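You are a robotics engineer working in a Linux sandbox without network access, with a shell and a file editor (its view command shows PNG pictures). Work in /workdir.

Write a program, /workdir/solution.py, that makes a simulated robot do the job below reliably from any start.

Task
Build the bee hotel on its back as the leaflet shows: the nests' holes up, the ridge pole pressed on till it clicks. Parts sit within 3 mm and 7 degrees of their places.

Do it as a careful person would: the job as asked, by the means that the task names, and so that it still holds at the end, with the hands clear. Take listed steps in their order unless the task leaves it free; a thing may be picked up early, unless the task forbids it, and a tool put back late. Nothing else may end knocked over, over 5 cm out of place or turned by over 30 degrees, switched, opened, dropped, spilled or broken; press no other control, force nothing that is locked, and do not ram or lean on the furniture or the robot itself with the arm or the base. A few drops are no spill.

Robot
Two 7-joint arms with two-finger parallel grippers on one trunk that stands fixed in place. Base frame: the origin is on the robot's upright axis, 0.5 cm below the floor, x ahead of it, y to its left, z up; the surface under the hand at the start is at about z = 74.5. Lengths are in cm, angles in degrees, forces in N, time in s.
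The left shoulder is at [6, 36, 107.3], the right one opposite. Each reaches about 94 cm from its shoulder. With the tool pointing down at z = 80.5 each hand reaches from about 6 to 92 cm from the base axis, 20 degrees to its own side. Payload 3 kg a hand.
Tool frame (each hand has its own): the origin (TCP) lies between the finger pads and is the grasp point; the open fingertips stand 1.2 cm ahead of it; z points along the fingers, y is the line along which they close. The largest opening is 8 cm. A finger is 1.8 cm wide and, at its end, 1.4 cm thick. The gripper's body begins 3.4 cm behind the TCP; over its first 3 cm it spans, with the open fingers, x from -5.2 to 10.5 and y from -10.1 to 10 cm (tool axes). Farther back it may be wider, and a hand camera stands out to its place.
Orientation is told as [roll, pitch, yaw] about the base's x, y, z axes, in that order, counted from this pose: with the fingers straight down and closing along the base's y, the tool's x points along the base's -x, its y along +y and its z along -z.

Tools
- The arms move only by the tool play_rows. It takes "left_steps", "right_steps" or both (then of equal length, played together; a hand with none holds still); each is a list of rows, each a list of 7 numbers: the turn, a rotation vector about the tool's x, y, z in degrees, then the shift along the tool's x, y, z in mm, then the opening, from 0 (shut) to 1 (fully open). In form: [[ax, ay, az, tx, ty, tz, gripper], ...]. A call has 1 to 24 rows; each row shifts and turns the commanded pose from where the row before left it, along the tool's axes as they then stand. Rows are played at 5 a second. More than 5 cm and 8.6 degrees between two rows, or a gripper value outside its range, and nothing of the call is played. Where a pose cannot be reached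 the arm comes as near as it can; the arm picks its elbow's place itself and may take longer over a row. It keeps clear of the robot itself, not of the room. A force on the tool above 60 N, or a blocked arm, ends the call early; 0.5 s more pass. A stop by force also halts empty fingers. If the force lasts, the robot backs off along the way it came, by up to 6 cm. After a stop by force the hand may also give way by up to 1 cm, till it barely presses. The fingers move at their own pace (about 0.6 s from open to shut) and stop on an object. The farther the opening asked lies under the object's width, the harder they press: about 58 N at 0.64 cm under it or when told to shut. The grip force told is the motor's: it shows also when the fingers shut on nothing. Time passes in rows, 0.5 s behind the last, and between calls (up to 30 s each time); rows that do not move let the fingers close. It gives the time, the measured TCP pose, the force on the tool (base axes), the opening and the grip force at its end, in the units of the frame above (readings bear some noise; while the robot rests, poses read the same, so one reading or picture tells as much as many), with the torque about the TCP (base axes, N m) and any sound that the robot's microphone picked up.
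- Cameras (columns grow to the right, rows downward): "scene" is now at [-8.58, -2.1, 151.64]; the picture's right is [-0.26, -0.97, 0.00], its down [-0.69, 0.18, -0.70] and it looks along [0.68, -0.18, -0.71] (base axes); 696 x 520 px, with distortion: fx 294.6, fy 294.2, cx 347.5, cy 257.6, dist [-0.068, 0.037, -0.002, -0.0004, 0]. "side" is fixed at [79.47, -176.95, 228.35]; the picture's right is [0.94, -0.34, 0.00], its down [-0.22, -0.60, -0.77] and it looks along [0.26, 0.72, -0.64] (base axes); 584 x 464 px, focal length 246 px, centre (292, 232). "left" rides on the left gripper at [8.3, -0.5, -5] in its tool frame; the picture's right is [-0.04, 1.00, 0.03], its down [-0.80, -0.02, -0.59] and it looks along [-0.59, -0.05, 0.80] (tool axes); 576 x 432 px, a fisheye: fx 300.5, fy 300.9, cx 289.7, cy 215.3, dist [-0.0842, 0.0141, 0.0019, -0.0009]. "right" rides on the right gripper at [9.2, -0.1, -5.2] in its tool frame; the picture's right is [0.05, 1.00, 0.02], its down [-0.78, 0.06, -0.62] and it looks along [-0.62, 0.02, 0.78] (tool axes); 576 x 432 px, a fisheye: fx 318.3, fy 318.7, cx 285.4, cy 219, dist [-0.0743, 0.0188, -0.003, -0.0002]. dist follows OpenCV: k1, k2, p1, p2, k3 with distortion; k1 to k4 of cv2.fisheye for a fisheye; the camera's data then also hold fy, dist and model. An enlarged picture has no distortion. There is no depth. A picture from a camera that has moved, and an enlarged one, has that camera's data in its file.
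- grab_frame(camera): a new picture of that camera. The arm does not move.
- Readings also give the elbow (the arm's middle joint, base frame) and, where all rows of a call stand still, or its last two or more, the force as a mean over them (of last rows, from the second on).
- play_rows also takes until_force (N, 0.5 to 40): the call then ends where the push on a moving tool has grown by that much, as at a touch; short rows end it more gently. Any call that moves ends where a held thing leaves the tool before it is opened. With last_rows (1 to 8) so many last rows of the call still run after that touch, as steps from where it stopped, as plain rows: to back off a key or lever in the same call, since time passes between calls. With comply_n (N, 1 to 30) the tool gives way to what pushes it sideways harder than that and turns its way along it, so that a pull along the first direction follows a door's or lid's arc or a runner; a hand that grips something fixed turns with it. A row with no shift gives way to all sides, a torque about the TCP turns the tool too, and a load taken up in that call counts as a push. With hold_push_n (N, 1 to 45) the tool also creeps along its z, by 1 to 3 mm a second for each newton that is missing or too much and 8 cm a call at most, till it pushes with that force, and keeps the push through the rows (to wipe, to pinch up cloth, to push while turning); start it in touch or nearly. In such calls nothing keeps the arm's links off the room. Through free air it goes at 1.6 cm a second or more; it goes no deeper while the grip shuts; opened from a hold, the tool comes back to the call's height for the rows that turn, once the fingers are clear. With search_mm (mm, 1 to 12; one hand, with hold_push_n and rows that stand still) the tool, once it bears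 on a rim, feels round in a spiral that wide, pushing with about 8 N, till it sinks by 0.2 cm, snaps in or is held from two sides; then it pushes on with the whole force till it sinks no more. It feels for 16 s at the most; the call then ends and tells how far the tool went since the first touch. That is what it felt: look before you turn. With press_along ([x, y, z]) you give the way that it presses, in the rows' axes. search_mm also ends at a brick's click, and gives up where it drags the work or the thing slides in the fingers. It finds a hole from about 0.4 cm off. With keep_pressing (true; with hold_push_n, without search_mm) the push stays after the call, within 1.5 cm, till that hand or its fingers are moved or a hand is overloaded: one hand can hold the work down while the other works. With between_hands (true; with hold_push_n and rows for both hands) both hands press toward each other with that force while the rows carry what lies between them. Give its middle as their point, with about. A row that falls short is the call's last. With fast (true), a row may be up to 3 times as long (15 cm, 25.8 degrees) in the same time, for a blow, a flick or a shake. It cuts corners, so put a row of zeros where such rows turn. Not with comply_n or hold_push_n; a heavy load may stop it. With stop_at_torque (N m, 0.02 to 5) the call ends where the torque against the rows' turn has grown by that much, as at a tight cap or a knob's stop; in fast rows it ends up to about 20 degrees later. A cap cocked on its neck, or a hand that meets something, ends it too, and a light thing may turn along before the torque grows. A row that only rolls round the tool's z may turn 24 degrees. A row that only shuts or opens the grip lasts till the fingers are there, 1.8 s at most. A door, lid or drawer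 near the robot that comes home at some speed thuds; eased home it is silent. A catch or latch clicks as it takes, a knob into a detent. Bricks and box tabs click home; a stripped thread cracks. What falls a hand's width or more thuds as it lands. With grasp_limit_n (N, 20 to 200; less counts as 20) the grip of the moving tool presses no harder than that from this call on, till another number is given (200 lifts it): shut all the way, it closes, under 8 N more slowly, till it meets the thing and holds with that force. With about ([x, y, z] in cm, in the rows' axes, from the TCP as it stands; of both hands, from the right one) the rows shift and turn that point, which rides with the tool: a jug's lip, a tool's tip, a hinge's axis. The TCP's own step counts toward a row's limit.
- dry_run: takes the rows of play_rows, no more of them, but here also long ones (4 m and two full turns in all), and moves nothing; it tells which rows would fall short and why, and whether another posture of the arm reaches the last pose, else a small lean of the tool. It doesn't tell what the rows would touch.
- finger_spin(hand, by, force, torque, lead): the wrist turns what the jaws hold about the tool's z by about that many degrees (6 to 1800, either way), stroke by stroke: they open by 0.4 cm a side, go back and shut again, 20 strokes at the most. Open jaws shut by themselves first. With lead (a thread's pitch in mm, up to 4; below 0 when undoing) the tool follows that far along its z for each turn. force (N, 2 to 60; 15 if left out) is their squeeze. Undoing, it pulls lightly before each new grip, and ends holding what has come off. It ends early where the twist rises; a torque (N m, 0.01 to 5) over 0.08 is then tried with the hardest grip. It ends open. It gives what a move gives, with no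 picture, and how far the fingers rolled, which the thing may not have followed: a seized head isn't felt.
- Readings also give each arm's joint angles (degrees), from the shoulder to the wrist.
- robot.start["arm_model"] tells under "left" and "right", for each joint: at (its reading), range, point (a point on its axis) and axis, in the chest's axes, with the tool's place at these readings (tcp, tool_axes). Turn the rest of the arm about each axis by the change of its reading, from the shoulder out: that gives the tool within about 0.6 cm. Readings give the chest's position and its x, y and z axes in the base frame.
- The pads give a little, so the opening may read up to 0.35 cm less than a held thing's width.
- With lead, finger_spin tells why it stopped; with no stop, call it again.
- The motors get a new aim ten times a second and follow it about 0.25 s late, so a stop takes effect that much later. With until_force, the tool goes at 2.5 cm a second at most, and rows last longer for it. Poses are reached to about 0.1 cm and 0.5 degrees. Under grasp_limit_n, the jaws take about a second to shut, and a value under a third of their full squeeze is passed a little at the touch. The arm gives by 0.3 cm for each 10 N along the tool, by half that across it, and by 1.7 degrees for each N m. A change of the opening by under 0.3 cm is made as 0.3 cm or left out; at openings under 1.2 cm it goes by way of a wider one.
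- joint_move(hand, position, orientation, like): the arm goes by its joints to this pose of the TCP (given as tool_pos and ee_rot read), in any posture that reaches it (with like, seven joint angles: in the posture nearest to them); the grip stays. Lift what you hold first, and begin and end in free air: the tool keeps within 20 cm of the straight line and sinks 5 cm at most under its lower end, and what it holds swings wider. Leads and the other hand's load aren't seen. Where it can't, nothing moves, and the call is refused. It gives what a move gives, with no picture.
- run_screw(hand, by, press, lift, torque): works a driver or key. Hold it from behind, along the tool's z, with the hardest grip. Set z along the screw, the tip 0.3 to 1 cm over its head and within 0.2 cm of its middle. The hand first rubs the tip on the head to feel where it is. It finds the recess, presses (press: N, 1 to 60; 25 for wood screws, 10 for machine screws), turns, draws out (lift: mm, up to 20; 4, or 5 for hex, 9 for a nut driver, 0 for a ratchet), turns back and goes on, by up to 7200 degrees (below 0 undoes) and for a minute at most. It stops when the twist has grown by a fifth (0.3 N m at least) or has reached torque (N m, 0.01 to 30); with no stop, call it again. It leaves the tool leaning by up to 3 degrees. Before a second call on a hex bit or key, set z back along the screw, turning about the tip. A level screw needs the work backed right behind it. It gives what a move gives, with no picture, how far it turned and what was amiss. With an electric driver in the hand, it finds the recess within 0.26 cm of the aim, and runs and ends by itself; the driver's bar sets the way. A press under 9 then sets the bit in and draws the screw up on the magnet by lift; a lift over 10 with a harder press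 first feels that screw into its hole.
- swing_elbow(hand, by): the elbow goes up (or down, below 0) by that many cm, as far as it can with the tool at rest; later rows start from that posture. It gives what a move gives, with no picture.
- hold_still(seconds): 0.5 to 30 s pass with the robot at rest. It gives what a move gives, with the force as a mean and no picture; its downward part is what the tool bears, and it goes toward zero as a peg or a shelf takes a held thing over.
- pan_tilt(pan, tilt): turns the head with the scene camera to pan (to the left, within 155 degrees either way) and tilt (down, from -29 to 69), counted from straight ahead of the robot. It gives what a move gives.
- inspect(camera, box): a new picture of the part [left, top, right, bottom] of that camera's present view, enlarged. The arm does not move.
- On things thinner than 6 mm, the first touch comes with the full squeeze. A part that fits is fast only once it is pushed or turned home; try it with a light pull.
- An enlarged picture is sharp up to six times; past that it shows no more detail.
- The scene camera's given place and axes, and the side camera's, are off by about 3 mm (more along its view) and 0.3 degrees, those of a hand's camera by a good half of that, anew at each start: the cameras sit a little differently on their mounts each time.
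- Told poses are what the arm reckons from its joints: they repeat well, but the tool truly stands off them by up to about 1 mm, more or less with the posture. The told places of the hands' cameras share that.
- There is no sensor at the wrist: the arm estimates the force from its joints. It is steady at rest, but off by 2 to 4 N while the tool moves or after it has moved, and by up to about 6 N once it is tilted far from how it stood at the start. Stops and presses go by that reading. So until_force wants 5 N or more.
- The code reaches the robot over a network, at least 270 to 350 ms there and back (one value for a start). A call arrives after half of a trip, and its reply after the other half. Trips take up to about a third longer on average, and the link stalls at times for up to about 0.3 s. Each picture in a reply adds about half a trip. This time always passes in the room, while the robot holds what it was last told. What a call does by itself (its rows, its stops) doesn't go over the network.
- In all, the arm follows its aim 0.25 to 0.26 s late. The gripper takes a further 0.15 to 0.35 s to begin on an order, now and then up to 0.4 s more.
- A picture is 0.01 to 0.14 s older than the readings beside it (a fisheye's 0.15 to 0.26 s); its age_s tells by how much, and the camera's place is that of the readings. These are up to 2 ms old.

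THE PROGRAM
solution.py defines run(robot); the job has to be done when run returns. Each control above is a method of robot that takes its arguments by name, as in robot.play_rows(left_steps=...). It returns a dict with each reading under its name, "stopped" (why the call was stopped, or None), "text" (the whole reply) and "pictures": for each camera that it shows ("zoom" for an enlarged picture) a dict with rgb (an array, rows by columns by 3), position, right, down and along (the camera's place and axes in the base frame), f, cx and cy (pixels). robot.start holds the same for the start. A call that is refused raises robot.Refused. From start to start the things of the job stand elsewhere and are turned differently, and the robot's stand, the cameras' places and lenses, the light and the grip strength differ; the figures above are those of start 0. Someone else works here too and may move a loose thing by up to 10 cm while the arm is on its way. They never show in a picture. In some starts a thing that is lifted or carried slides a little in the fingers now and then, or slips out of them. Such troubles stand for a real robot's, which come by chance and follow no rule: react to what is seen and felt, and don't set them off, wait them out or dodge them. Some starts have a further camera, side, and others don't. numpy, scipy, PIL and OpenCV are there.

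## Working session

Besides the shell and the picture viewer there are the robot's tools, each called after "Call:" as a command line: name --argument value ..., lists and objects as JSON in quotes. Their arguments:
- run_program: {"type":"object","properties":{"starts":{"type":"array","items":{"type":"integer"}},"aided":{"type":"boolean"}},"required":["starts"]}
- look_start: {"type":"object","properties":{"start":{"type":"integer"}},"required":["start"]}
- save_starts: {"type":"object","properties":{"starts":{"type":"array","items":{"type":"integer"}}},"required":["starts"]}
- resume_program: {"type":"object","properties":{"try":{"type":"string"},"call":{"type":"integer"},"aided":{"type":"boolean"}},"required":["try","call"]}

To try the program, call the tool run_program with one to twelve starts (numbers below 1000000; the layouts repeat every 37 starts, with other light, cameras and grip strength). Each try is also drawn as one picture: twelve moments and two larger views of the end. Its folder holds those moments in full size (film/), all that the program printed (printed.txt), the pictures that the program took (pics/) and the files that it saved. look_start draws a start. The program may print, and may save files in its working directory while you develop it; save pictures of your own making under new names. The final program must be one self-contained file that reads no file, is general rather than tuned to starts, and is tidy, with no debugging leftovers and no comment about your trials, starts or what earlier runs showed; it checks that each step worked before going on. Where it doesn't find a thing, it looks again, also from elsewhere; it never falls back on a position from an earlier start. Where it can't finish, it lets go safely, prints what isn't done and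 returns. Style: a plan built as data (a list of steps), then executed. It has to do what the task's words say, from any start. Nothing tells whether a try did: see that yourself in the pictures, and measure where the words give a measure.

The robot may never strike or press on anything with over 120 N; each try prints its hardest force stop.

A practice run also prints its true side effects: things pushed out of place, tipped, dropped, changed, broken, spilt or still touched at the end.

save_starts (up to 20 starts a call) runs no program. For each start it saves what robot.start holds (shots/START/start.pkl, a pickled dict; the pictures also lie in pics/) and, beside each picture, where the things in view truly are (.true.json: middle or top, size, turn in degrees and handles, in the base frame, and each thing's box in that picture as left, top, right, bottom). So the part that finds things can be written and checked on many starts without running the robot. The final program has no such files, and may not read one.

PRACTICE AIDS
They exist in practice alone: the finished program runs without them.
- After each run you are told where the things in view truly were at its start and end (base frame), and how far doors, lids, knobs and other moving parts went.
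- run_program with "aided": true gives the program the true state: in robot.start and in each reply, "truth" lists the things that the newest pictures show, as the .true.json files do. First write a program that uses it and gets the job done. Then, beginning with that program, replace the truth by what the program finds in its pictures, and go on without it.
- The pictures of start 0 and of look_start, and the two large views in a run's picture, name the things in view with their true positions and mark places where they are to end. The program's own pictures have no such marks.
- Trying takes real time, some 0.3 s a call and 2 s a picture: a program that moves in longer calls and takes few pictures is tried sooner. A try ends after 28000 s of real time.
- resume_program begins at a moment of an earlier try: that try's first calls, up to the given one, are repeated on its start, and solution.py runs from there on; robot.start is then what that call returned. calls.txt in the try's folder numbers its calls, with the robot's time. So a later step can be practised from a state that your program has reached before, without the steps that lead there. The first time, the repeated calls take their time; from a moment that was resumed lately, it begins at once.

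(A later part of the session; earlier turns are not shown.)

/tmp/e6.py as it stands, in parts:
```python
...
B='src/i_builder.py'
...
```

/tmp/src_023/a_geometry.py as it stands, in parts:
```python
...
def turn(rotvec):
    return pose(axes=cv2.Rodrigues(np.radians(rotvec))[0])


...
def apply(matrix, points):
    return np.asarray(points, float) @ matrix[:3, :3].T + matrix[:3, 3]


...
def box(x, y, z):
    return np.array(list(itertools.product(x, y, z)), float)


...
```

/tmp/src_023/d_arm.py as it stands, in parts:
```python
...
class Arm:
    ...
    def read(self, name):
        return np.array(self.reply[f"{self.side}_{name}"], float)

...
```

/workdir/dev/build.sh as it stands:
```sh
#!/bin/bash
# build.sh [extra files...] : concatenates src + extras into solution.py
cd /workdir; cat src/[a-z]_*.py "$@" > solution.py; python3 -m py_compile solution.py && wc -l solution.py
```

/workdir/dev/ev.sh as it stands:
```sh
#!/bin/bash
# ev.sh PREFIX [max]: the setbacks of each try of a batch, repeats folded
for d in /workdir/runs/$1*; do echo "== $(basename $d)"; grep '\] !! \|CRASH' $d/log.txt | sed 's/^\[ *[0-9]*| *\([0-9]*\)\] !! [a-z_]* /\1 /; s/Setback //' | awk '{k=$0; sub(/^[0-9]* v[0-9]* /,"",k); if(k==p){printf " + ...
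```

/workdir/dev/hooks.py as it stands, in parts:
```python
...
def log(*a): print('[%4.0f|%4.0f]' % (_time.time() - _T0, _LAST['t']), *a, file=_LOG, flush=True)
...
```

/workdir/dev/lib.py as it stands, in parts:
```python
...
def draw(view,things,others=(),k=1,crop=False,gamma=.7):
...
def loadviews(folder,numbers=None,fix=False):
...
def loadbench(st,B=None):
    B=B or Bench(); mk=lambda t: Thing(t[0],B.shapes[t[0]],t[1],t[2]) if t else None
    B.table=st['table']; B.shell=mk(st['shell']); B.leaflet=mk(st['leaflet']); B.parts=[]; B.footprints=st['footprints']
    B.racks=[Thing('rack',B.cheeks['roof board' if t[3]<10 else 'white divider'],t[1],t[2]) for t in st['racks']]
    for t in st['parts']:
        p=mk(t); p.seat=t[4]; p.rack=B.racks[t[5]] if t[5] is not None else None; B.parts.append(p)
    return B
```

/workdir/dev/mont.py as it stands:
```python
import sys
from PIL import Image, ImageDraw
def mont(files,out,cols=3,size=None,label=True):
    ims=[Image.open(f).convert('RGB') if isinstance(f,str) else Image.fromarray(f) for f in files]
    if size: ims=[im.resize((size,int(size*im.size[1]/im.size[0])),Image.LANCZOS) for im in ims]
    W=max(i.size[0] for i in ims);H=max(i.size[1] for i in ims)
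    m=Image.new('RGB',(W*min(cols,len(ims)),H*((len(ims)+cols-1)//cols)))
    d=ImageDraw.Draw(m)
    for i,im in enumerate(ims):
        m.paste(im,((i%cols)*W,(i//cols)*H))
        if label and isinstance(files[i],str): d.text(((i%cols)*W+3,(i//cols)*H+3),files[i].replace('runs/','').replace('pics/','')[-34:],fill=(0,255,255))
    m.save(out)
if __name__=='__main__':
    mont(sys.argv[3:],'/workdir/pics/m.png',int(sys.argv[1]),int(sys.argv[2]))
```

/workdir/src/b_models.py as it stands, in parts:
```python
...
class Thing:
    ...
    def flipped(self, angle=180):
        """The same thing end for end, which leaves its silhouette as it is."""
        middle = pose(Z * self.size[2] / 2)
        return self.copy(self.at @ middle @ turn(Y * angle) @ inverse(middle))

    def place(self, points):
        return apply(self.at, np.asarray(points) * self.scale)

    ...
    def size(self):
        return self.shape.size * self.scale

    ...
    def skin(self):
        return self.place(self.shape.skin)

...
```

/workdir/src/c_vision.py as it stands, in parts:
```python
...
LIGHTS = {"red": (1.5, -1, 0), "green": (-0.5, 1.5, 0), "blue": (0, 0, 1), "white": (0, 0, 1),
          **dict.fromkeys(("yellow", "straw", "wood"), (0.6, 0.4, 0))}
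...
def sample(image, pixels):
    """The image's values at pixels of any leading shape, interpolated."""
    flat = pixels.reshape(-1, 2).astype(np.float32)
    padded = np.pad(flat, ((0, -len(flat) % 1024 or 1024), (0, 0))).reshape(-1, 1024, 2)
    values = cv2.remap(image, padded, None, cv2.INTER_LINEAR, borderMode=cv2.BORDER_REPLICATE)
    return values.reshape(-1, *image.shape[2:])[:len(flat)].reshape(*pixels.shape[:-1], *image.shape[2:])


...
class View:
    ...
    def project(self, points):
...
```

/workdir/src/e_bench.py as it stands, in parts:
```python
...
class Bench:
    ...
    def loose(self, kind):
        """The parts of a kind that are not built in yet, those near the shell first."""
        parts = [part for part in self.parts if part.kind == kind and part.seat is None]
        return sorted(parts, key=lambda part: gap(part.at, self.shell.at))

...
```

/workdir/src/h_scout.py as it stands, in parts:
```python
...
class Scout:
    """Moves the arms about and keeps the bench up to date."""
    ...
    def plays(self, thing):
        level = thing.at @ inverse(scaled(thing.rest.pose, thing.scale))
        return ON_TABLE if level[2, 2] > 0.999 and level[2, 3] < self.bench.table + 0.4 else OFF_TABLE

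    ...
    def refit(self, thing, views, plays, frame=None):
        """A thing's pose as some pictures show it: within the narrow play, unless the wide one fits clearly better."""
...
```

```bash
cd /workdir && grep -v "play\|settled" runs/024_start234/log.txt | cut -c7-150; python - <<'EOF'
import cv2
im=cv2.imread('/workdir/runs/024_start234/film.png'); print(im.shape); cv2.imwrite('/workdir/pics/m.png',cv2.resize(im,None,fx=.7,fy=.7,interpolation=cv2.INTER_AREA))
EOF
```

```text
   0] STEP [0] gable block
   0] !! build v1 Lost no gable block is to be had
   0] !!! RECOVER Lost no gable block is to be had
 896]   unwind left [ -3.6 -42.2 -28.1 143.9 -19.2  75.4 -20.3]
 899]    -> [-36.6 -36.8  -1.2 144.5  -0.9  72.2 -37.1]
 916] survey done; missing {}
 916] STEP [0] gable block
 934]   unwind right [-10.2 -40.1 -22.8 143.8 -15.1  74.4 -23.9]
 937]    -> [-36.5 -36.8  -1.4 144.6  -1.   72.1 -37.3]
 942]   refit gable block v22 [ 0.18  0.2  -0.25] [-0.9  0.6  0.3] [0.97 0.99 1.  ] 220
 942]   bore True (80.37 21.29 75.90|yaw 154.7 tilt 89.5)
 942]   hop [79.49 19.42 75.92] ('hand', 'left', 'cost 19.3 short 0.00', 'pitch 30', '(54.00 0.00 97.00|yaw 150.0 tilt 0.0)')
 961]   refit gable block v23 [ 0.08 -0.06 -0.  ] [ 0.5  0.3 -0. ] [1. 1. 1.] 108
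 969]   hop [79.59 19.45 78.48] ('hand', 'left', 'cost 16.8 short 0.00', 'pitch 29', '(54.00 0.00 97.00|yaw 150.0 tilt 0.0)')
 984]   refit gable block v24 [ 0.   -0.01  0.11] [-0.  -0.1  0.1] [0.87 1.   0.87] 83
 992]   refit gable block v25 [0.02 0.19 0.04] [-0.4  0.4  0.4] [0.85 0.98 0.93] 183
1000]   let go at (9.26 6.22 23.03|yaw 12.6 tilt 0.3) F [-1.8 -2.2 -1.6]
1004]   hop [54.17  0.06 99.09] ('table', 'right', 'cost 9.8 short 0.00', 'pitch -18', '(62.00 -26.00 74.00|yaw 140.0 tilt 0.0)')
1016]   unwind left [-145.9   67.2  131.   140.3  -44.4   95.1    5. ]
1023]    -> [-36.7 -36.5  -1.2 144.2  -0.8  72.6 -37.6]
1027]   refit gable block v26 [-0.07  0.03 -0.06] [ 0.1 -0.1  0.3] [0.94 1.   0.97] 165
1032]   let go at (-14.07 20.25 0.03|yaw 2.2 tilt 0.1) F [0.2 0.9 4.4]
1036]   hop [ 62.07 -25.99  76.09] ('seat', 'right', 'cost 4.7 short 1.75', 'pitch -0', '(0.00 10.23 1.40|yaw 0.0 tilt 0.0)')
1040]   refit gable block v27 [ 0.12 -0.07 -0.02] [-0.  -0.  -0.1] [0.89 1.   1.  ] 188
1048]   hop [ 62.22 -26.15  78.49] ('seat', 'right', 'cost 4.8 short 1.75', 'pitch -0', '(0.00 10.23 1.40|yaw 0.0 tilt 0.0)')
1050]   refit hotel v28 [0.03 0.09 0.02] [-0. -0.  0.] [0.7  0.98 0.76] 317
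1050]   refit gable block v28 [-0.12  0.03  0.42] [-0.2  0.3  0.5] [0.85 0.98 0.97] 191
1057]   refit hotel v29 [-0.03 -0.03  0.04] [-0.  -0.  -0.1] [0.63 0.96 0.51] 181
1057]   refit gable block v29 [ 0.01 -0.01 -0.03] [-0.  0. -0.] [0.88 0.98 0.96] 192
1079]   let go at (-0.27 9.75 2.10|yaw -0.0 tilt 0.6) F [3.1 2.3 6.9]
1084]   refit hotel v30 [ 0.32 -0.06 -0.03] [-0.  -0.   0.3] [0.74 0.94 0.92] 473
1084]   refit gable block v30 [-0.01 -0.01 -0.  ] [ 0.1  0.1 -0. ] [0.88 1.   1.  ] 190
1084]   proud 0.01
1090] END
(1000, 1280, 3)
```

View /workdir/pics/m.png

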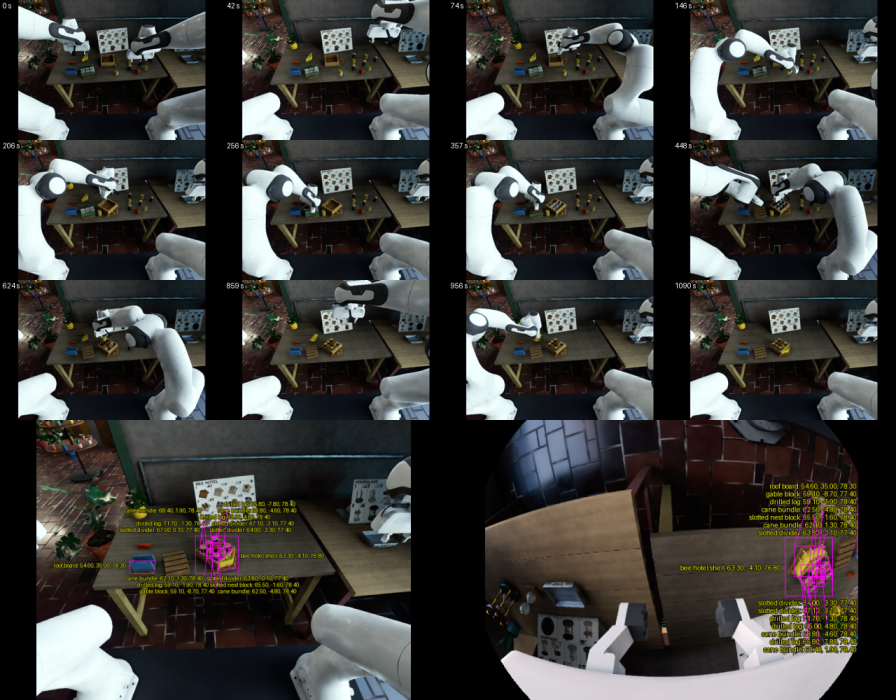

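```bash
cd /workdir && dev/build.sh dev/hooks.py
```

```text
2167 solution.py
```

Call:
run_program --starts '[245,246,247,248,249,250,251]'

```text
start 245: the program ran to its end; ended at 2206 s after 925 calls; force stops 0; side effects: none; picture: runs/025_start245/film.png
truly, at the start (base frame, cm): bee hotel shell middle [74.8, -7.8, 77.3], turned -86.0 degrees; slotted divider middle [63.7, 15.6, 77.4], turned 56.0 degrees; slotted divider middle [66.9, 13.5, 77.4], turned 56.0 degrees; slotted divider middle [70.0, 11.4, 77.4], turned 56.0 degrees; slotted divider middle [73.2, 9.3, 77.4], turned -124.0 degrees; drilled log middle [73.1, -40.1, 77.6], turned 127.0 degrees; cane bundle middle [73.2, -56.1, 77.6], turned -73.0 degrees; drilled log middle [53.6, -8.6, 77.6], turned 94.0 degrees; cane bundle middle [71.7, -48.0, 77.6], turned -102.0 degrees; slotted nest block middle [50.8, -32.5, 77.6], turned 172.0 degrees; cane bundle middle [84.7, -31.8, 77.6], turned 130.0 degrees; drilled log middle [65.2, -29.9, 77.6], turned 40.0 degrees; cane bundle middle [61.3, -41.4, 77.6], turned -158.0 degrees; drilled log middle [49.9, -47.1, 77.6], turned -67.0 degrees; gable block middle [92.5, 13.3, 76.7], turned -116.0 degrees; roof board middle [61.1, 33.2, 78.9], turned 71.0 degrees
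truly, at the end (base frame, cm): bee hotel shell middle [57.7, -14.2, 77.3], turned -28.0 degrees; slotted divider middle [55.1, -19.0, 78.0], turned 152.0 degrees; slotted divider middle [57.2, -15.0, 78.0], turned 152.0 degrees; slotted divider middle [54.1, -15.9, 78.0], turned 62.0 degrees; slotted divider middle [58.1, -18.1, 78.0], turned -118.0 degrees; drilled log middle [62.4, -15.2, 79.0], turned 92.0 degrees; cane bundle middle [54.0, -20.9, 79.0], turned -62.0 degrees; drilled log middle [58.0, -23.1, 79.0], turned 62.0 degrees; cane bundle middle [52.1, -14.7, 79.0], turned -150.0 degrees; slotted nest block middle [56.2, -16.9, 79.0], turned -28.0 degrees; cane bundle middle [58.3, -13.1, 79.0], turned 28.0 degrees; drilled log middle [50.1, -18.8, 79.0], turned 67.0 degrees; cane bundle middle [60.1, -19.1, 79.0], turned 151.0 degrees; drilled log middle [54.3, -10.8, 79.0], turned 90.0 degrees; gable block middle [60.7, -8.6, 78.0], turned -28.0 degrees; roof board middle [55.9, -5.9, 79.5], turned -178.0 degrees
Stopped, as the ridge pole did not find its way in. Not built in: ridge pole.

start 246: the program ran to its end; ended at 1917 s after 815 calls; force stops 0; side effects: none; picture: runs/025_start246/film.png
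truly, at the start (base frame, cm): bee hotel shell middle [70.4, -2.0, 76.4], turned -106.0 degrees; slotted divider middle [64.6, 20.7, 76.5], turned -85.0 degrees; slotted divider middle [60.8, 20.3, 76.5], turned 95.0 degrees; slotted divider middle [57.0, 19.9, 76.5], turned -85.0 degrees; slotted divider middle [68.4, 21.0, 76.5], turned 95.0 degrees; drilled log middle [50.7, -34.1, 76.7], turned -93.0 degrees; cane bundle middle [71.8, -46.6, 76.7], turned -146.0 degrees; drilled log middle [57.1, -19.7, 76.7], turned -143.0 degrees; cane bundle middle [56.1, -32.5, 76.7], turned -136.0 degrees; slotted nest block middle [75.8, -24.9, 76.7], turned 99.0 degrees; cane bundle middle [68.9, -38.8, 76.7], turned 70.0 degrees; drilled log middle [49.9, -11.2, 76.7], turned 56.0 degrees; cane bundle middle [47.7, -22.3, 76.7], turned 15.0 degrees; drilled log middle [65.4, -28.5, 76.7], turned 13.0 degrees; gable block middle [81.5, 33.9, 75.7], turned -179.0 degrees; roof board middle [65.4, 37.9, 78.0], turned 89.0 degrees
truly, at the end (base frame, cm): bee hotel shell middle [60.6, 0.0, 76.4], turned -106.0 degrees; slotted divider middle [55.2, 1.6, 77.0], turned -106.0 degrees; slotted divider middle [59.5, 0.3, 77.0], turned 74.0 degrees; slotted divider middle [56.7, -1.2, 77.0], turned -16.0 degrees; slotted divider middle [58.0, 3.1, 77.0], turned 164.0 degrees; drilled log middle [63.0, 4.1, 78.0], turned 168.0 degrees; cane bundle middle [53.0, 2.2, 78.0], turned 104.0 degrees; drilled log middle [54.2, 6.7, 78.0], turned 161.0 degrees; cane bundle middle [61.8, -0.3, 78.0], turned 162.0 degrees; slotted nest block middle [57.3, 1.0, 78.0], turned -106.0 degrees; cane bundle middle [58.6, 5.3, 78.0], turned 15.0 degrees; drilled log middle [51.8, -2.1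, 78.0], turned -163.0 degrees; cane bundle middle [56.1, -3.3, 78.0], turned -76.0 degrees; drilled log middle [60.6, -4.7, 78.0], turned 15.0 degrees; gable block middle [66.8, -1.7, 77.0], turned -106.0 degrees; roof board middle [65.3, -7.1, 78.5], turned 44.0 degrees
The bee hotel is built.

start 247: the program ran to its end; ended at 1089 s after 480 calls; force stops 0; side effects: none; picture: runs/025_start247/film.png
truly, at the start (base frame, cm): bee hotel shell middle [71.0, 6.9, 75.9], turned -91.0 degrees; slotted divider middle [59.3, 23.3, 76.0], turned -84.0 degrees; slotted divider middle [63.0, 23.6, 76.0], turned 96.0 degrees; slotted divider middle [51.9, 22.5, 76.0], turned -84.0 degrees; slotted divider middle [55.6, 22.9, 76.0], turned 96.0 degrees; drilled log middle [71.6, -14.4, 76.2], turned 111.0 degrees; cane bundle middle [75.9, -28.3, 76.2], turned -40.0 degrees; drilled log middle [64.5, -18.6, 76.2], turned -93.0 degrees; cane bundle middle [63.6, -30.9, 76.2], turned 21.0 degrees; slotted nest block middle [74.5, -42.8, 76.2], turned 44.0 degrees; cane bundle middle [59.2, -14.7, 76.2], turned -35.0 degrees; drilled log middle [53.5, -10.2, 76.2], turned 7.0 degrees; cane bundle middle [82.4, -10.7, 76.2], turned -133.0 degrees; drilled log middle [86.6, -24.9, 76.2], turned 161.0 degrees; gable block middle [77.6, 48.4, 75.3], turned -34.0 degrees; roof board middle [57.0, 38.2, 77.4], turned 83.0 degrees
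truly, at the end (base frame, cm): bee hotel shell middle [62.6, 5.6, 75.9], turned -91.0 degrees; slotted divider middle [61.5, 5.6, 76.6], turned -91.0 degrees; slotted divider middle [57.1, 5.6, 76.6], turned 89.0 degrees; slotted divider middle [59.3, 7.8, 76.6], turned 179.0 degrees; slotted divider middle [59.3, 3.4, 76.6], turned -1.0 degrees; drilled log middle [54.8, 1.3, 77.5], turned 32.0 degrees; cane bundle middle [55.0, 5.7, 77.5], turned -147.0 degrees; drilled log middle [63.7, 1.0, 77.5], turned -90.0 degrees; cane bundle middle [59.4, 10.1, 77.5], turned -28.0 degrees; slotted nest block middle [59.3, 5.7, 77.5], turned 89.0 degrees; cane bundle middle [59.3, 1.2, 77.5], turned -120.0 degrees; drilled log middle [54.9, 10.2, 77.5], turned -34.0 degrees; cane bundle middle [63.6, 5.6, 77.5], turned -147.0 degrees; drilled log middle [63.9, 9.9, 77.5], turned -153.0 degrees; gable block middle [68.7, 5.4, 76.6], turned -91.0 degrees; roof board middle [69.0, 10.9, 78.0], turned 119.0 degrees
The bee hotel is built.

start 248: the program ran to its end; ended at 1111 s after 494 calls; force stops 0; side effects: none; picture: runs/025_start248/film.png
truly, at the start (base frame, cm): bee hotel shell middle [77.9, -8.1, 76.4], turned -118.0 degrees; slotted divider middle [75.1, 14.0, 76.5], turned -80.0 degrees; slotted divider middle [67.7, 12.7, 76.5], turned 100.0 degrees; slotted divider middle [71.4, 13.4, 76.5], turned 100.0 degrees; slotted divider middle [64.0, 12.0, 76.5], turned -80.0 degrees; drilled log middle [79.0, -27.5, 76.7], turned 61.0 degrees; cane bundle middle [58.0, -42.8, 76.7], turned 170.0 degrees; drilled log middle [71.3, -35.9, 76.7], turned -149.0 degrees; cane bundle middle [82.5, -51.1, 76.7], turned -102.0 degrees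; slotted nest block middle [68.8, -27.0, 76.7], turned -49.0 degrees; cane bundle middle [57.5, -9.9, 76.7], turned -140.0 degrees; drilled log middle [86.5, -30.9, 76.7], turned -4.0 degrees; cane bundle middle [60.5, -32.5, 76.7], turned -69.0 degrees; drilled log middle [61.8, -52.4, 76.7], turned -7.0 degrees; gable block middle [76.9, 31.3, 75.7], turned 47.0 degrees; roof board middle [60.3, 35.4, 78.0], turned 47.0 degrees
truly, at the end (base frame, cm): bee hotel shell middle [59.0, -8.8, 76.4], turned 138.0 degrees; slotted divider middle [62.7, -4.7, 77.1], turned -42.0 degrees; slotted divider middle [59.7, -8.0, 77.1], turned 138.0 degrees; slotted divider middle [62.9, -7.8, 77.1], turned 48.0 degrees; slotted divider middle [59.5, -4.8, 77.1], turned -132.0 degrees; drilled log middle [67.5, -6.1, 78.0], turned -72.0 degrees; cane bundle middle [64.6, -9.5, 78.0], turned -101.0 degrees; drilled log middle [61.0, 0.0, 78.0], turned -38.0 degrees; cane bundle middle [64.2, -3.1, 78.0], turned 153.0 degrees; slotted nest block middle [61.2, -6.3, 78.0], turned -42.0 degrees; cane bundle middle [57.8, -3.3, 78.0], turned -42.0 degrees; drilled log middle [54.7, -6.6, 78.0], turned -162.0 degrees; cane bundle middle [58.4, -9.7, 78.0], turned 14.0 degrees; drilled log middle [61.5, -12.8, 78.0], turned 77.0 degrees; gable block middle [54.7, -13.5, 77.1], turned 138.0 degrees; roof board middle [58.7, -17.3, 78.5], turned 168.0 degrees
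The bee hotel is built.

start 249: the program ran to its end; ended at 1501 s after 620 calls; force stops 0; side effects: none; picture: runs/025_start249/film.png
truly, at the start (base frame, cm): bee hotel shell middle [70.6, -27.2, 77.8], turned -84.0 degrees; slotted divider middle [54.6, 1.0, 77.9], turned 94.0 degrees; slotted divider middle [58.4, 1.2, 77.9], turned 94.0 degrees; slotted divider middle [62.3, 1.5, 77.9], turned 94.0 degrees; slotted divider middle [66.1, 1.8, 77.9], turned 94.0 degrees; drilled log middle [58.0, -47.0, 78.1], turned 30.0 degrees; cane bundle middle [77.3, -44.2, 78.1], turned 160.0 degrees; drilled log middle [46.6, -62.6, 78.1], turned 83.0 degrees; cane bundle middle [62.6, -44.1, 78.1], turned -96.0 degrees; slotted nest block middle [46.5, -45.4, 78.1], turned -141.0 degrees; cane bundle middle [55.1, -61.0, 78.1], turned -67.0 degrees; drilled log middle [73.6, -69.6, 78.1], turned 171.0 degrees; cane bundle middle [52.4, -39.1, 78.1], turned 17.0 degrees; drilled log middle [50.6, -26.2, 78.1], turned 102.0 degrees; gable block middle [83.3, 0.4, 77.1], turned 158.0 degrees; roof board middle [61.9, 19.1, 79.4], turned 43.0 degrees
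truly, at the end (base frame, cm): bee hotel shell middle [66.1, -18.0, 77.8], turned 36.0 degrees; slotted divider middle [69.4, -22.5, 78.5], turned 36.0 degrees; slotted divider middle [66.7, -18.8, 78.5], turned 36.0 degrees; slotted divider middle [66.2, -22.0, 78.5], turned 126.0 degrees; slotted divider middle [69.9, -19.3, 78.5], turned 126.0 degrees; drilled log middle [74.4, -21.6, 79.4], turned 35.0 degrees; cane bundle middle [64.2, -23.3, 79.4], turned 156.0 degrees; drilled log middle [69.1, -14.3, 79.4], turned 93.0 degrees; cane bundle middle [65.3, -17.1, 79.4], turned -68.0 degrees; slotted nest block middle [68.1, -20.5, 79.4], turned -144.0 degrees; cane bundle middle [70.7, -24.3, 79.4], turned -68.0 degrees; drilled log middle [61.6, -19.7, 79.4], turned 156.0 degrees; cane bundle middle [71.7, -17.9, 79.4], turned 37.0 degrees; drilled log middle [67.0, -27.0, 79.4], turned 93.0 degrees; gable block middle [62.3, -12.8, 78.5], turned 36.0 degrees; roof board middle [57.6, -16.0, 79.9], turned 66.0 degrees
Stopped, as the ridge pole did not find its way in. Not built in: ridge pole.

start 250: the program ran to its end; ended at 2068 s after 865 calls; force stops 0; side effects: bh log3 on the floor; picture: runs/025_start250/film.png
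truly, at the start (base frame, cm): bee hotel shell middle [63.4, -28.2, 76.5], turned -91.0 degrees; slotted divider middle [49.4, -1.2, 76.6], turned 67.0 degrees; slotted divider middle [53.2, -2.8, 76.6], turned 67.0 degrees; slotted divider middle [57.0, -4.4, 76.6], turned 67.0 degrees; slotted divider middle [60.8, -6.0, 76.6], turned 67.0 degrees; drilled log middle [47.2, -15.5, 76.8], turned 28.0 degrees; cane bundle middle [77.0, -52.9, 76.8], turned -100.0 degrees; drilled log middle [46.7, -72.1, 76.8], turned 110.0 degrees; cane bundle middle [65.9, -60.2, 76.8], turned 117.0 degrees; slotted nest block middle [54.8, -50.6, 76.8], turned -161.0 degrees; cane bundle middle [41.2, -63.9, 76.8], turned -31.0 degrees; drilled log middle [43.7, -29.2, 76.8], turned -15.0 degrees; cane bundle middle [65.9, -49.1, 76.8], turned 155.0 degrees; drilled log middle [41.7, -40.2, 76.8], turned -55.0 degrees; gable block middle [75.9, 5.9, 75.8], turned 56.0 degrees; roof board middle [56.0, 14.5, 78.2], turned 105.0 degrees
truly, at the end (base frame, cm): bee hotel shell middle [63.5, -28.3, 76.5], turned -91.0 degrees; slotted divider middle [57.4, -28.2, 77.3], turned 89.0 degrees; slotted divider middle [62.4, -28.2, 77.3], turned 89.0 degrees; slotted divider middle [59.9, -25.8, 77.3], turned -1.0 degrees; slotted divider middle [59.9, -30.7, 77.3], turned -1.0 degrees; drilled log middle [54.9, -33.1, 78.3], turned -3.0 degrees; cane bundle middle [64.9, -28.4, 78.3], turned 149.0 degrees; drilled log middle [64.8, -33.3, 78.3], turned 150.0 degrees; cane bundle middle [60.1, -23.4, 78.3], turned 75.0 degrees; slotted nest block middle [60.0, -28.3, 78.3], turned 89.0 degrees; cane bundle middle [54.8, -28.1, 78.3], turned -134.0 degrees; drilled log middle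 [55.1, -23.2, 78.3], turned -37.0 degrees; cane bundle middle [59.7, -33.2, 78.3], turned 101.0 degrees; drilled log middle [20.4, -20.5, 1.6], turned 94.0 degrees; gable block middle [75.9, 5.9, 75.8], turned 56.0 degrees; roof board middle [56.0, 14.5, 78.2], turned 105.0 degrees
Stopped, as no drilled log is to be had. Not built in: drilled log, gable block, roof board, roof board, ridge pole.

start 251: the program ran to its end; ended at 1006 s after 448 calls; force stops 0; side effects: none; picture: runs/025_start251/film.png
truly, at the start (base frame, cm): bee hotel shell middle [73.3, 16.2, 76.8], turned -66.0 degrees; slotted divider middle [53.6, 34.7, 76.9], turned 97.0 degrees; slotted divider middle [57.6, 35.2, 76.9], turned 97.0 degrees; slotted divider middle [61.6, 35.7, 76.9], turned 97.0 degrees; slotted divider middle [65.5, 36.2, 76.9], turned 97.0 degrees; drilled log middle [69.3, 0.6, 77.1], turned -115.0 degrees; cane bundle middle [53.4, 16.6, 77.1], turned -67.0 degrees; drilled log middle [54.8, -0.5, 77.1], turned 20.0 degrees; cane bundle middle [57.1, 9.1, 77.1], turned 154.0 degrees; slotted nest block middle [90.3, -8.2, 77.1], turned 99.0 degrees; cane bundle middle [74.9, -22.9, 77.1], turned -90.0 degrees; drilled log middle [63.2, -4.2, 77.1], turned 129.0 degrees; cane bundle middle [65.0, -12.5, 77.1], turned 107.0 degrees; drilled log middle [86.6, -3.3, 77.1], turned -17.0 degrees; gable block middle [74.6, 40.3, 76.1], turned 162.0 degrees; roof board middle [45.4, 55.7, 78.4], turned 97.0 degrees
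truly, at the end (base frame, cm): bee hotel shell middle [73.3, 16.2, 76.8], turned -66.0 degrees; slotted divider middle [67.9, 13.7, 77.5], turned 114.0 degrees; slotted divider middle [72.3, 15.7, 77.5], turned 114.0 degrees; slotted divider middle [69.1, 16.9, 77.5], turned -156.0 degrees; slotted divider middle [71.1, 12.6, 77.5], turned -156.0 degrees; drilled log middle [63.7, 17.2, 78.5], turned -96.0 degrees; cane bundle middle [74.4, 16.7, 78.5], turned 171.0 degrees; drilled log middle [72.4, 21.1, 78.5], turned -66.0 degrees; cane bundle middle [72.1, 10.4, 78.5], turned 71.0 degrees; slotted nest block middle [70.1, 14.9, 78.5], turned 114.0 degrees; cane bundle middle [65.8, 12.7, 78.5], turned 172.0 degrees; drilled log middle [76.3, 12.4, 78.5], turned 113.0 degrees; cane bundle middle [68.0, 19.1, 78.5], turned 10.0 degrees; drilled log middle [67.7, 8.4, 78.5], turned -68.0 degrees; gable block middle [79.4, 19.0, 77.5], turned -65.0 degrees; roof board middle [45.4, 55.7, 78.4], turned 97.0 degrees
Stopped, as the left arm fell short. Not built in: roof board, roof board, ridge pole.
```

```bash
cd /workdir && dev/ev.sh 025 | cut -c1-170; cat dev/cx.sh
```

```text
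== 025_start245
616 v80 Lost the cane bundle slipped out of the fingers
808 v101 Lost the drilled log slipped out of the fingers +v112 +v146
1633 v193 the ridge pole did not find its way in +v197 +v203 +v209 +v213 +v217 +v223 +v245
== 025_start246
662 v85 Lost the drilled log slipped out of the fingers
732 v96 Lost the drilled log is not where it should be +v107 +v118
1029 v141 the fingers did not get down beside the drilled log +v142
1418 v178 Lost the roof board slipped out of the fingers +v203
== 025_start247
149 v24 Lost the shell is not where it should be
== 025_start248

== 025_start249
1040 v121 the ridge pole did not find its way in +v125 +v129 +v135 +v139 +v143 +v149 +v153
== 025_start250
650 v90 Lost the drilled log slipped out of the fingers
876 v124 Lost no drilled log is to be had
1017 v145 Lost the drilled log is not where it should be
1196 v175 Lost no drilled log is to be had +v205 +v225
1677 v247 Lost the drilled log is not where it should be
1850 v277 Lost no drilled log is to be had +v307
== 025_start251
884 v101 the left arm fell short +v101 +v101 +v103 +v103 +v103 +v105 +v105
#!/bin/bash
# cx.sh RUN PATTERN BEFORE AFTER [width]: log lines round the first match
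grep -v "settled\|unwind\|   ->\|play . 0  (3[34]\.[0-9]* -*5[78]\." /workdir/runs/$1/log.txt | grep -B$3 -A$4 -m1 "$2" | sed 's/^\[ *[0-9]*|/[/; s/until_force/uf/; s/  */ /g' | cut -c1-${5:-170}; echo
```

```bash
cd /workdir && dev/cx.sh 025_start249 'pole did not find' 22 26 170
```

```text
[ 939] STEP [16] ridge pole
[ 954] refit ridge pole v116 [ 0.12 0.29 -0.07] [ 0. 0. -0.6] [0.91 1. 1. ] 71
[ 954] bore True (82.63 7.70 76.01|yaw 144.5 tilt 90.0)
[ 954] hop [78.95 9.28 76.01] ('hand', 'left', 'cost 2.6 short 0.00', 'pitch 12', '(54.00 0.00 97.93|yaw -90.0 tilt 0.0)')
[ 964] refit ridge pole v117 [ 0.08 -0.12 0.07] [-0. 0. -0.] [0.76 1. 1. ] 78
[ 969] play l 11 {'uf': 8.0} (80.88 8.34 76.48|yaw 156.6 tilt 12.1) F [0.3 1.9 0. ] open 3.59 
[ 970] play l 0 (80.87 8.34 76.47|yaw 156.6 tilt 12.1) F [0.2 1.9 0.1] open 2.0 
[ 972] hop [78.98 9.11 78.49] ('hand', 'left', 'cost 1.0 short 0.00', 'pitch 12', '(54.00 0.00 97.93|yaw -90.0 tilt 0.0)')
[ 982] refit ridge pole v118 [0.02 0.02 0.01] [-0. 0. 0.1] [0.5 1. 0.59] 47
[ 988] refit ridge pole v119 [-0.02 0.06 0.04] [ 0.3 -0.3 0.1] [0.67 1. 0.95] 49
[ 992] play r 11 {'uf': 8.0} (54.06 0.02 105.56|yaw 90.4 tilt 0.6) F [-0.3 -0.1 1.5] open 3.5 
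[ 994] play r 0 (54.06 0.02 105.58|yaw 90.4 tilt 0.6) F [-0.6 -0.2 1.5] open 2.06 
[ 994] let go at (0.60 23.95 23.03|yaw -125.4 tilt 0.6) F [ 1.2 -0.2 0.2]
[ 996] play l 0 (54.08 0.47 99.95|yaw -89.9 tilt 77.9) F [ 1.5 0.7 -1.9] open 3.5 
[ 998] hop [ 54.09 0.08 101.98] ('seat', 'right', 'cost 0.6 short 0.00', 'pitch -0', '(0.00 13.74 1.40|yaw 180.0 tilt 0.0)')
[1010] refit hotel v120 [-0.06 -0. 0.04] [0. 0. 0.1] [0.65 0.93 0.91] 382
[1010] refit ridge pole v120 [-0.02 0.04 0.04] [-0.1 -0.1 0. ] [0.83 1. 0.97] 67
[1016] play r 17 {'uf': 8.0} (59.50 -8.63 86.89|yaw 35.6 tilt 0.1) F [ 0.2 -1.1 1.9] open 2.06 
[1016] refit hotel v121 [ 0.07 0. -0.05] [-0. -0. -0.1] [0.72 0.92 0.74] 313
[1016] refit ridge pole v121 [-0.01 0.02 0.01] [-0.1 -0.1 -0. ] [0.8 1. 0.83] 54
[1023] play r 8 {'uf': 6} (59.96 -9.01 86.40|yaw 35.6 tilt 0.1) F [-0.6 -1.3 0.4] open 2.06 TOUCH 
[1040] play r 5 {'hold_push_n': 9, 'search_mm': 3} (59.93 -8.70 86.15|yaw 36.7 tilt 0.4) F [-2.9 -3.3 6.2] open 2.02 {'the right tool went since the first touch': [-0.06,
[1040] !! build v121 Setback the ridge pole did not find its way in
[1040] !!! RECOVER Setback the ridge pole did not find its way in
[1043] play r 0 (59.96 -8.67 86.15|yaw 36.7 tilt 0.3) F [-2.5 -3.1 6.2] open 2.02 
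[1046] STEP [16] ridge pole
[1046] hop [59.94 -8.66 87.81] ('seat', 'right', 'cost 1.9 short 0.00', 'pitch 0', '(0.00 13.74 1.40|yaw 0.0 tilt 0.0)')
[1053] refit hotel v122 [-0.02 -0.11 -0.06] [ 0. -0. -0.2] [0.73 0.85 0.85] 369
[1059] witness ('(49.48 17.05 102.80|yaw -70.0 tilt 39.8)', array([ -5.3, -17.2, 22.9, 148.6, 66.7, 40.4, -102.7]))
[1059] refit hotel v123 [ 0.07 -0.06 0.06] [ 0. -0. -0.] [0.64 0.66 0.95] 225
[1059] refit ridge pole v122 [-0.06 -0.05 -0.21] [0.4 2. 0.8] [0.87 1. 0.94] 62 [0.74 0.97 0.68] 50
[1066] play r 18 {'uf': 8.0} (59.66 -8.45 86.58|yaw -143.8 tilt 1.8) F [-0.9 -1.2 2. ] open 2.02 
[1066] refit hotel v124 [-0.01 -0.05 -0.02] [ 0. -0. -0.2] [0.76 0.8 0.7 ] 306
[1066] refit hotel v125 [ 0.04 0.06 -0.01] [-0. -0. 0.1] [0.59 0.71 0.88] 180
[1066] refit ridge pole v124 [ 0. 0.03 -0.01] [-0.1 0.1 0. ] [0.69 1. 0.79] 53 [0.9 0.99 0.64] 48
[1072] play r 7 {'uf': 6} (59.96 -8.94 86.17|yaw -143.8 tilt 1.9) F [-0.3 -0.1 1.4] open 2.02 TOUCH 
[1089] play r 5 {'hold_push_n': 9, 'search_mm': 3} (60.01 -9.24 86.16|yaw -144.9 tilt 1.2) F [ 1.7 -0.1 8.8] open 1.93 {'the right tool went since the first touch': [0.01
[1089] !! build v125 Setback the ridge pole did not find its way in
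[1089] !!! RECOVER Setback the ridge pole did not find its way in
[1091] play l 0 (49.49 17.06 102.81|yaw -70.0 tilt 39.8) F [ 1.6 -0.3 0.4] open 3.5 
[1092] play r 0 (60.00 -9.24 86.16|yaw -144.9 tilt 1.2) F [ 1.5 -0.1 8.6] open 1.93 
[1094] STEP [16] ridge pole
[1094] hop [59.85 -9.44 88.07] ('seat', 'right', 'cost 2.6 short 1.75', 'pitch -2', '(0.00 13.74 1.40|yaw 135.0 tilt 0.0)')
[1108] refit hotel v126 [ 0.12 -0.1 0.07] [0. 0. 0.8] [0.56 0.86 0.83] 313
[1114] witness ('(49.46 16.95 102.79|yaw -70.0 tilt 40.0)', array([ -3. , -16.8, 20.7, 148.6, 66.4, 40.1, -102.6]))
[1114] refit hotel v127 [ 0.07 -0.06 -0.02] [ 0. -0. 0.1] [0.58 0.76 0.95] 217
[1114] refit ridge pole v126 [ 0.11 0.03 -0.03] [ 0.1 -1.6 0.2] [0.77 1. 0.91] 61 [0.73 0.99 0.74] 55
[1121] play r 18 {'uf': 8.0} (59.73 -8.95 86.75|yaw -8.1 tilt 0.8) F [ 0.3 -0.1 2.2] open 1.93 
[1121] refit hotel v128 [ 0.06 -0.04 0.02] [-0. 0. 0.1] [0.58 0.7 0.76] 204
```

```bash
cd /workdir/dev && grep "bore\|refit ridge pole" ../runs/025_start245/log.txt | head -4 | cut -c7-140; cat > t44.py <<'EOF'
# the pictures in which the pole's bore was looked for, with the shade
from lib import *
import re
ims=[]
for r in sys.argv[1:]:
    L=open('/workdir/runs/'+r+'/log.txt').read().split('\n')
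    k=[i for i,l in enumerate(L) if ' bore ' in l]
    if not k: continue
    j=k[0]
    while 'STEP' not in L[j]: j-=1
    for l in L[j:k[0]]:
        m=re.search(r'refit ridge pole v(\d+)',l)
        if m:
            vs,arms=loadviews('/workdir/runs/'+r,[int(m[1])],fix=True); v=vs[-1]; B=loadbench(v.d['state']); p=B.loose('ridge pole')[0]
            S=Scout.__new__(Scout); S.bench=B; S.arms=[]; p.at=S.refit(p,[v],S.plays(p))
            q=min([p,p.flipped()],key=lambda q:np.linalg.norm(q.at[:3,3]-v.eye)); shape=p.shape
            mouth = shape.mouths.mean(axis=0); face = shape.skin[np.abs(shape.skin[:, 2] - mouth[2]) < 0.7] * (0.8, 0.8, 0) + Z * mouth[2]
            li=lambda pts: np.maximum(sample(v.image, v.project(q.place(pts))) @ LIGHTS[shape.colour], 1)
            sh=np.mean(li(shape.mouths))/np.percentile(li(face),70)
            c=v.project(q.at[:3,3]); w=int(5*v.picture['f']/np.linalg.norm(q.at[:3,3]-v.eye))
            im=cv2.resize(cv2.getRectSubPix(draw(v,[q]),(w,w),tuple(map(float,c))),(200,200)); cv2.putText(im,'%s %.2f'%(r[-3:],sh),(3,18),0,.6,(255,255,0),2); ims.append(im)
mont(ims,'/workdir/pics/m.png',8,200)
EOF
python t44.py $(cd ../runs; ls -d 02[235]_*)
```

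```text
 686]   bore True (71.62 -46.75 76.28|yaw 122.6 tilt 90.0)
 951]   bore True (67.22 -29.57 76.39|yaw 97.9 tilt 90.0)
1258]   bore True (51.42 -44.31 76.42|yaw -52.4 tilt 90.0)
1513]   refit ridge pole v186 [ 0.03  0.27 -0.03] [ 0.   0.  -0.3] [0.89 1.   1.  ] 70
```

View /workdir/pics/m.png

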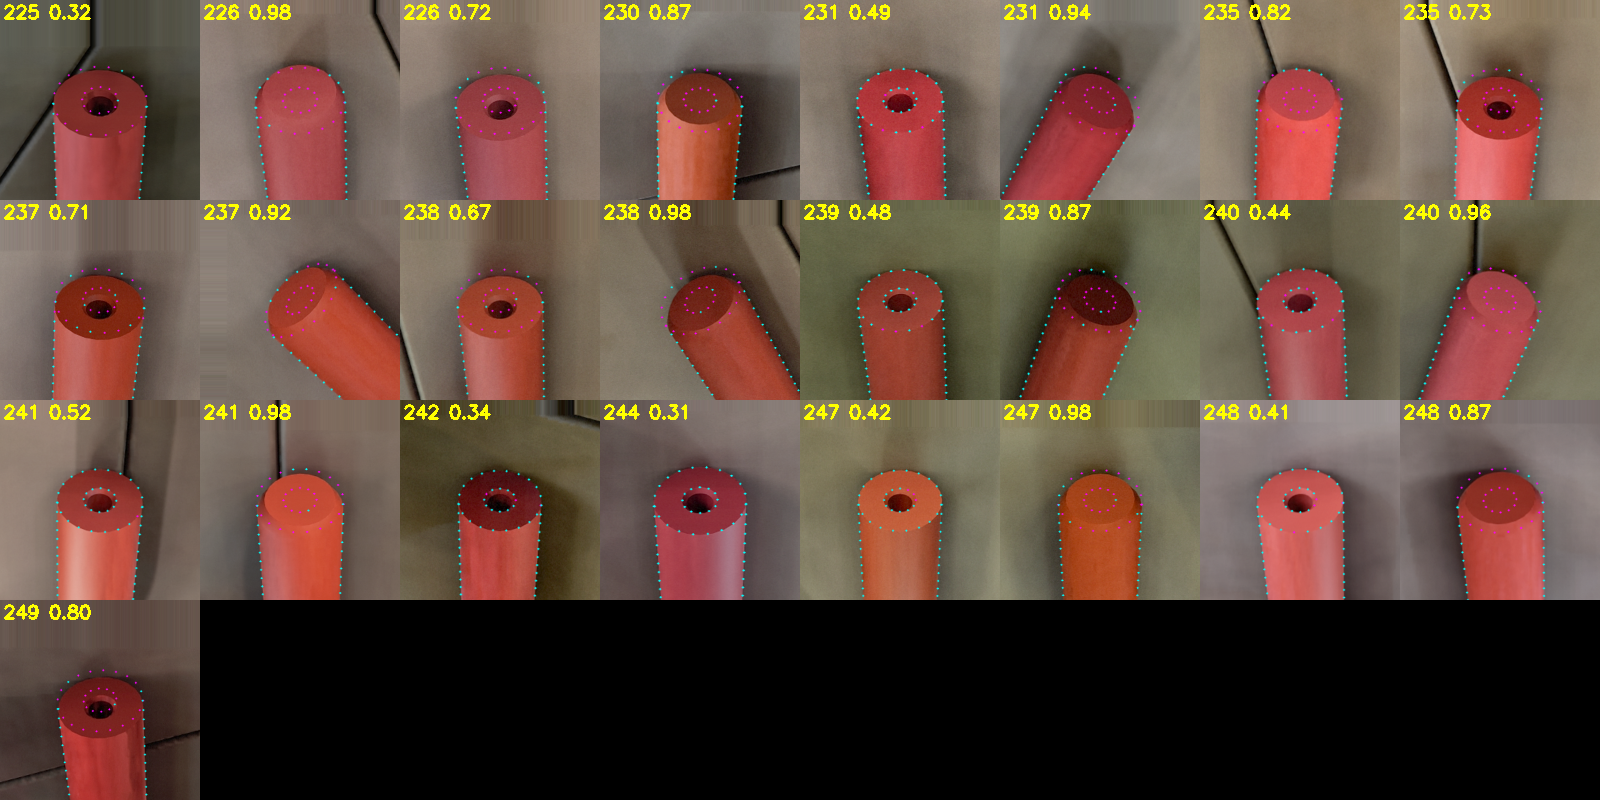

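```bash
cd /workdir/dev && cat > t44.py <<'EOF'
# the pictures in which holes were looked for, with the shade
from lib import *
import re
ims=[]
for r in sys.argv[1:]:
  L=open('/workdir/runs/'+r+'/log.txt').read().split('\n')
  for k in [i for i,l in enumerate(L) if ' bore ' in l]:
    j=k
    while 'STEP' not in L[j] and ' hop ' not in L[j]: j-=1
    for l in L[j:k]:
        m=re.search(r'refit (.*) v(\d+)',l)
        if m:
            vs,arms=loadviews('/workdir/runs/'+r,[int(m[2])],fix=True); v=vs[-1]; B=loadbench(v.d['state']); p=[p for p in B.loose(m[1]) if not p.stands][0]
            S=Scout.__new__(Scout); S.bench=B; S.arms=[]; p.at=S.refit(p,[v],S.plays(p)); shape=p.shape
            mouth = shape.mouths.mean(axis=0); face = shape.skin[np.abs(shape.skin[:, 2] - mouth[2]) < 0.7] * (0.8, 0.8, 0) + Z * mouth[2]
            q=min([p,p.flipped()],key=lambda q:np.linalg.norm(q.place(mouth)-v.eye))
            li=lambda pts: np.maximum(sample(v.image, v.project(q.place(pts))) @ LIGHTS[shape.colour], 1)
            sh=min(np.mean(li(apply(turn(Z*t),shape.mouths)+o)) for t in shape.twists for o in box(*[(-.1,0,.1)]*2,(-.3,-.15,0,.15,.3)))/np.percentile(li(face),60)
            c=v.project(q.place(mouth)); w=int(2*shape.size[1]*v.picture['f']/np.linalg.norm(q.at[:3,3]-v.eye))
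            im=cv2.resize(cv2.getRectSubPix(draw(v,[]),(w,w),tuple(map(float,c))),(130,130)); cv2.putText(im,'%s %.2f'%(r[-3:],sh),(3,18),0,.6,(255,255,0),2); ims.append(im)
mont(ims,'/workdir/pics/m.png',11,130)
EOF
python t44.py $(cd ../runs; ls -d 02[0235]_* 017_start15[03] 015_start115)
```

```text
Traceback (most recent call last):
  File "/workdir/dev/t44.py", line 14, in <module>
    S=Scout.__new__(Scout); S.bench=B; S.arms=[]; p.at=S.refit(p,[v],S.plays(p)); shape=p.shape
                                                       ~~~~~~~^^^^^^^^^^^^^^^^^^
  File "/workdir/src/h_scout.py", line 150, in refit
    raise Lost(f"the {thing.kind} is not where it should be", thing)
lib.Lost: the drilled log is not where it should be
```

View /workdir/pics/m.png

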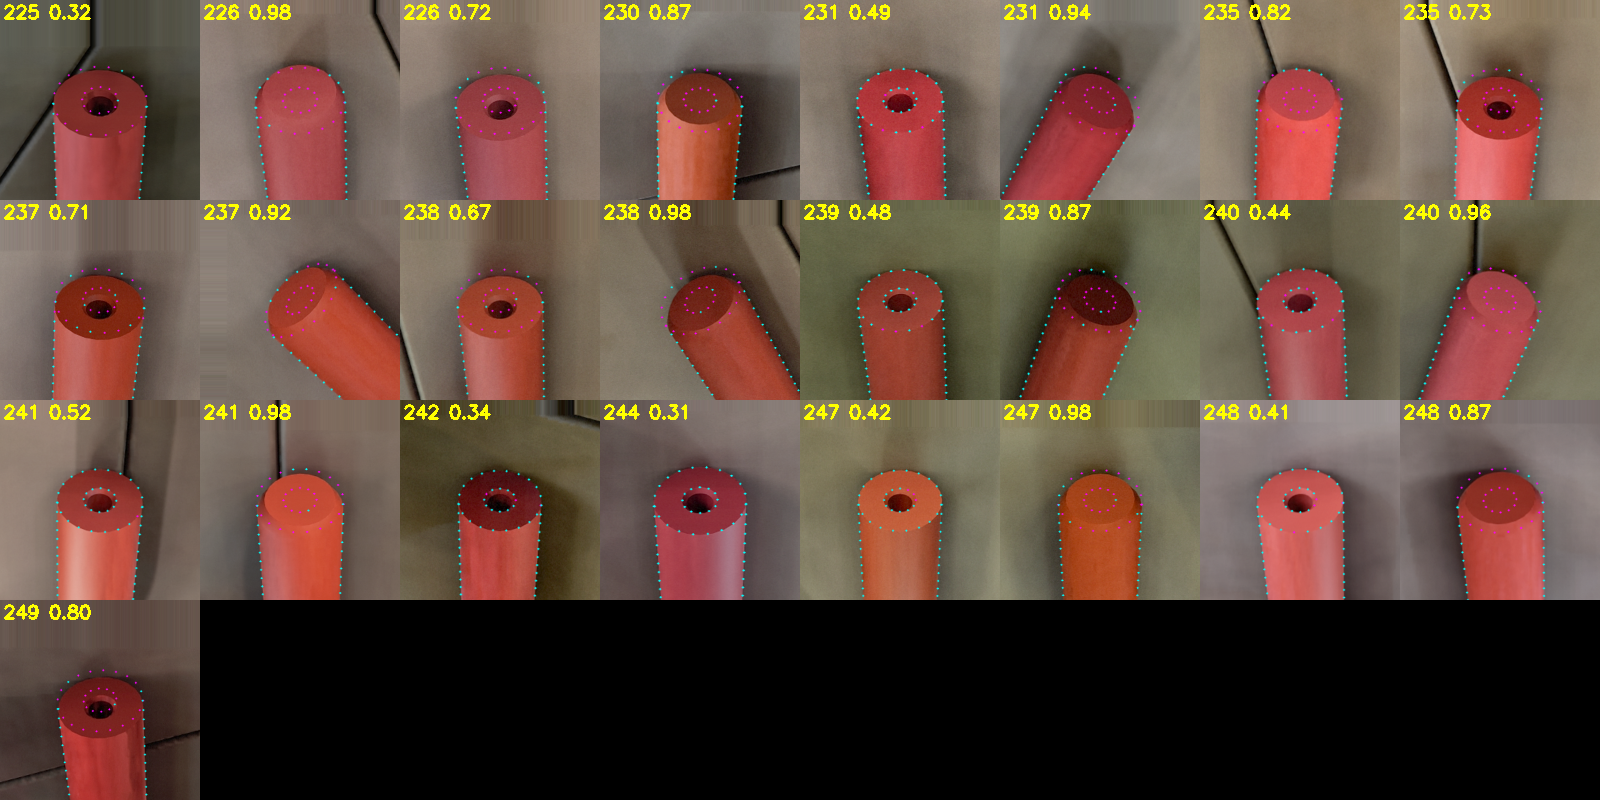

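```bash
cd /workdir/dev && python - <<'EOF'
s=open('t44.py').read()
s=s.replace("p=[p for p in B.loose(m[1]) if not p.stands][0]","p=min(B.loose(m[1]),key=lambda p:np.linalg.norm(v.project(p.middle)-288))")
s=s.replace("S.arms=[]; p.at=S.refit(p,[v],S.plays(p)); shape=p.shape","S.arms=[]; shape=p.shape\n            try: p.at=S.refit(p,[v],S.plays(p))\n            except Lost: continue")
s=s.replace("pics/m.png","pics/m2.png")
open('t44.py','w').write(s)
EOF
python t44.py $(cd ../runs; ls -d 02[0235]_* 017_start15[03] 015_start115) && echo ok
```

```text
ok
```

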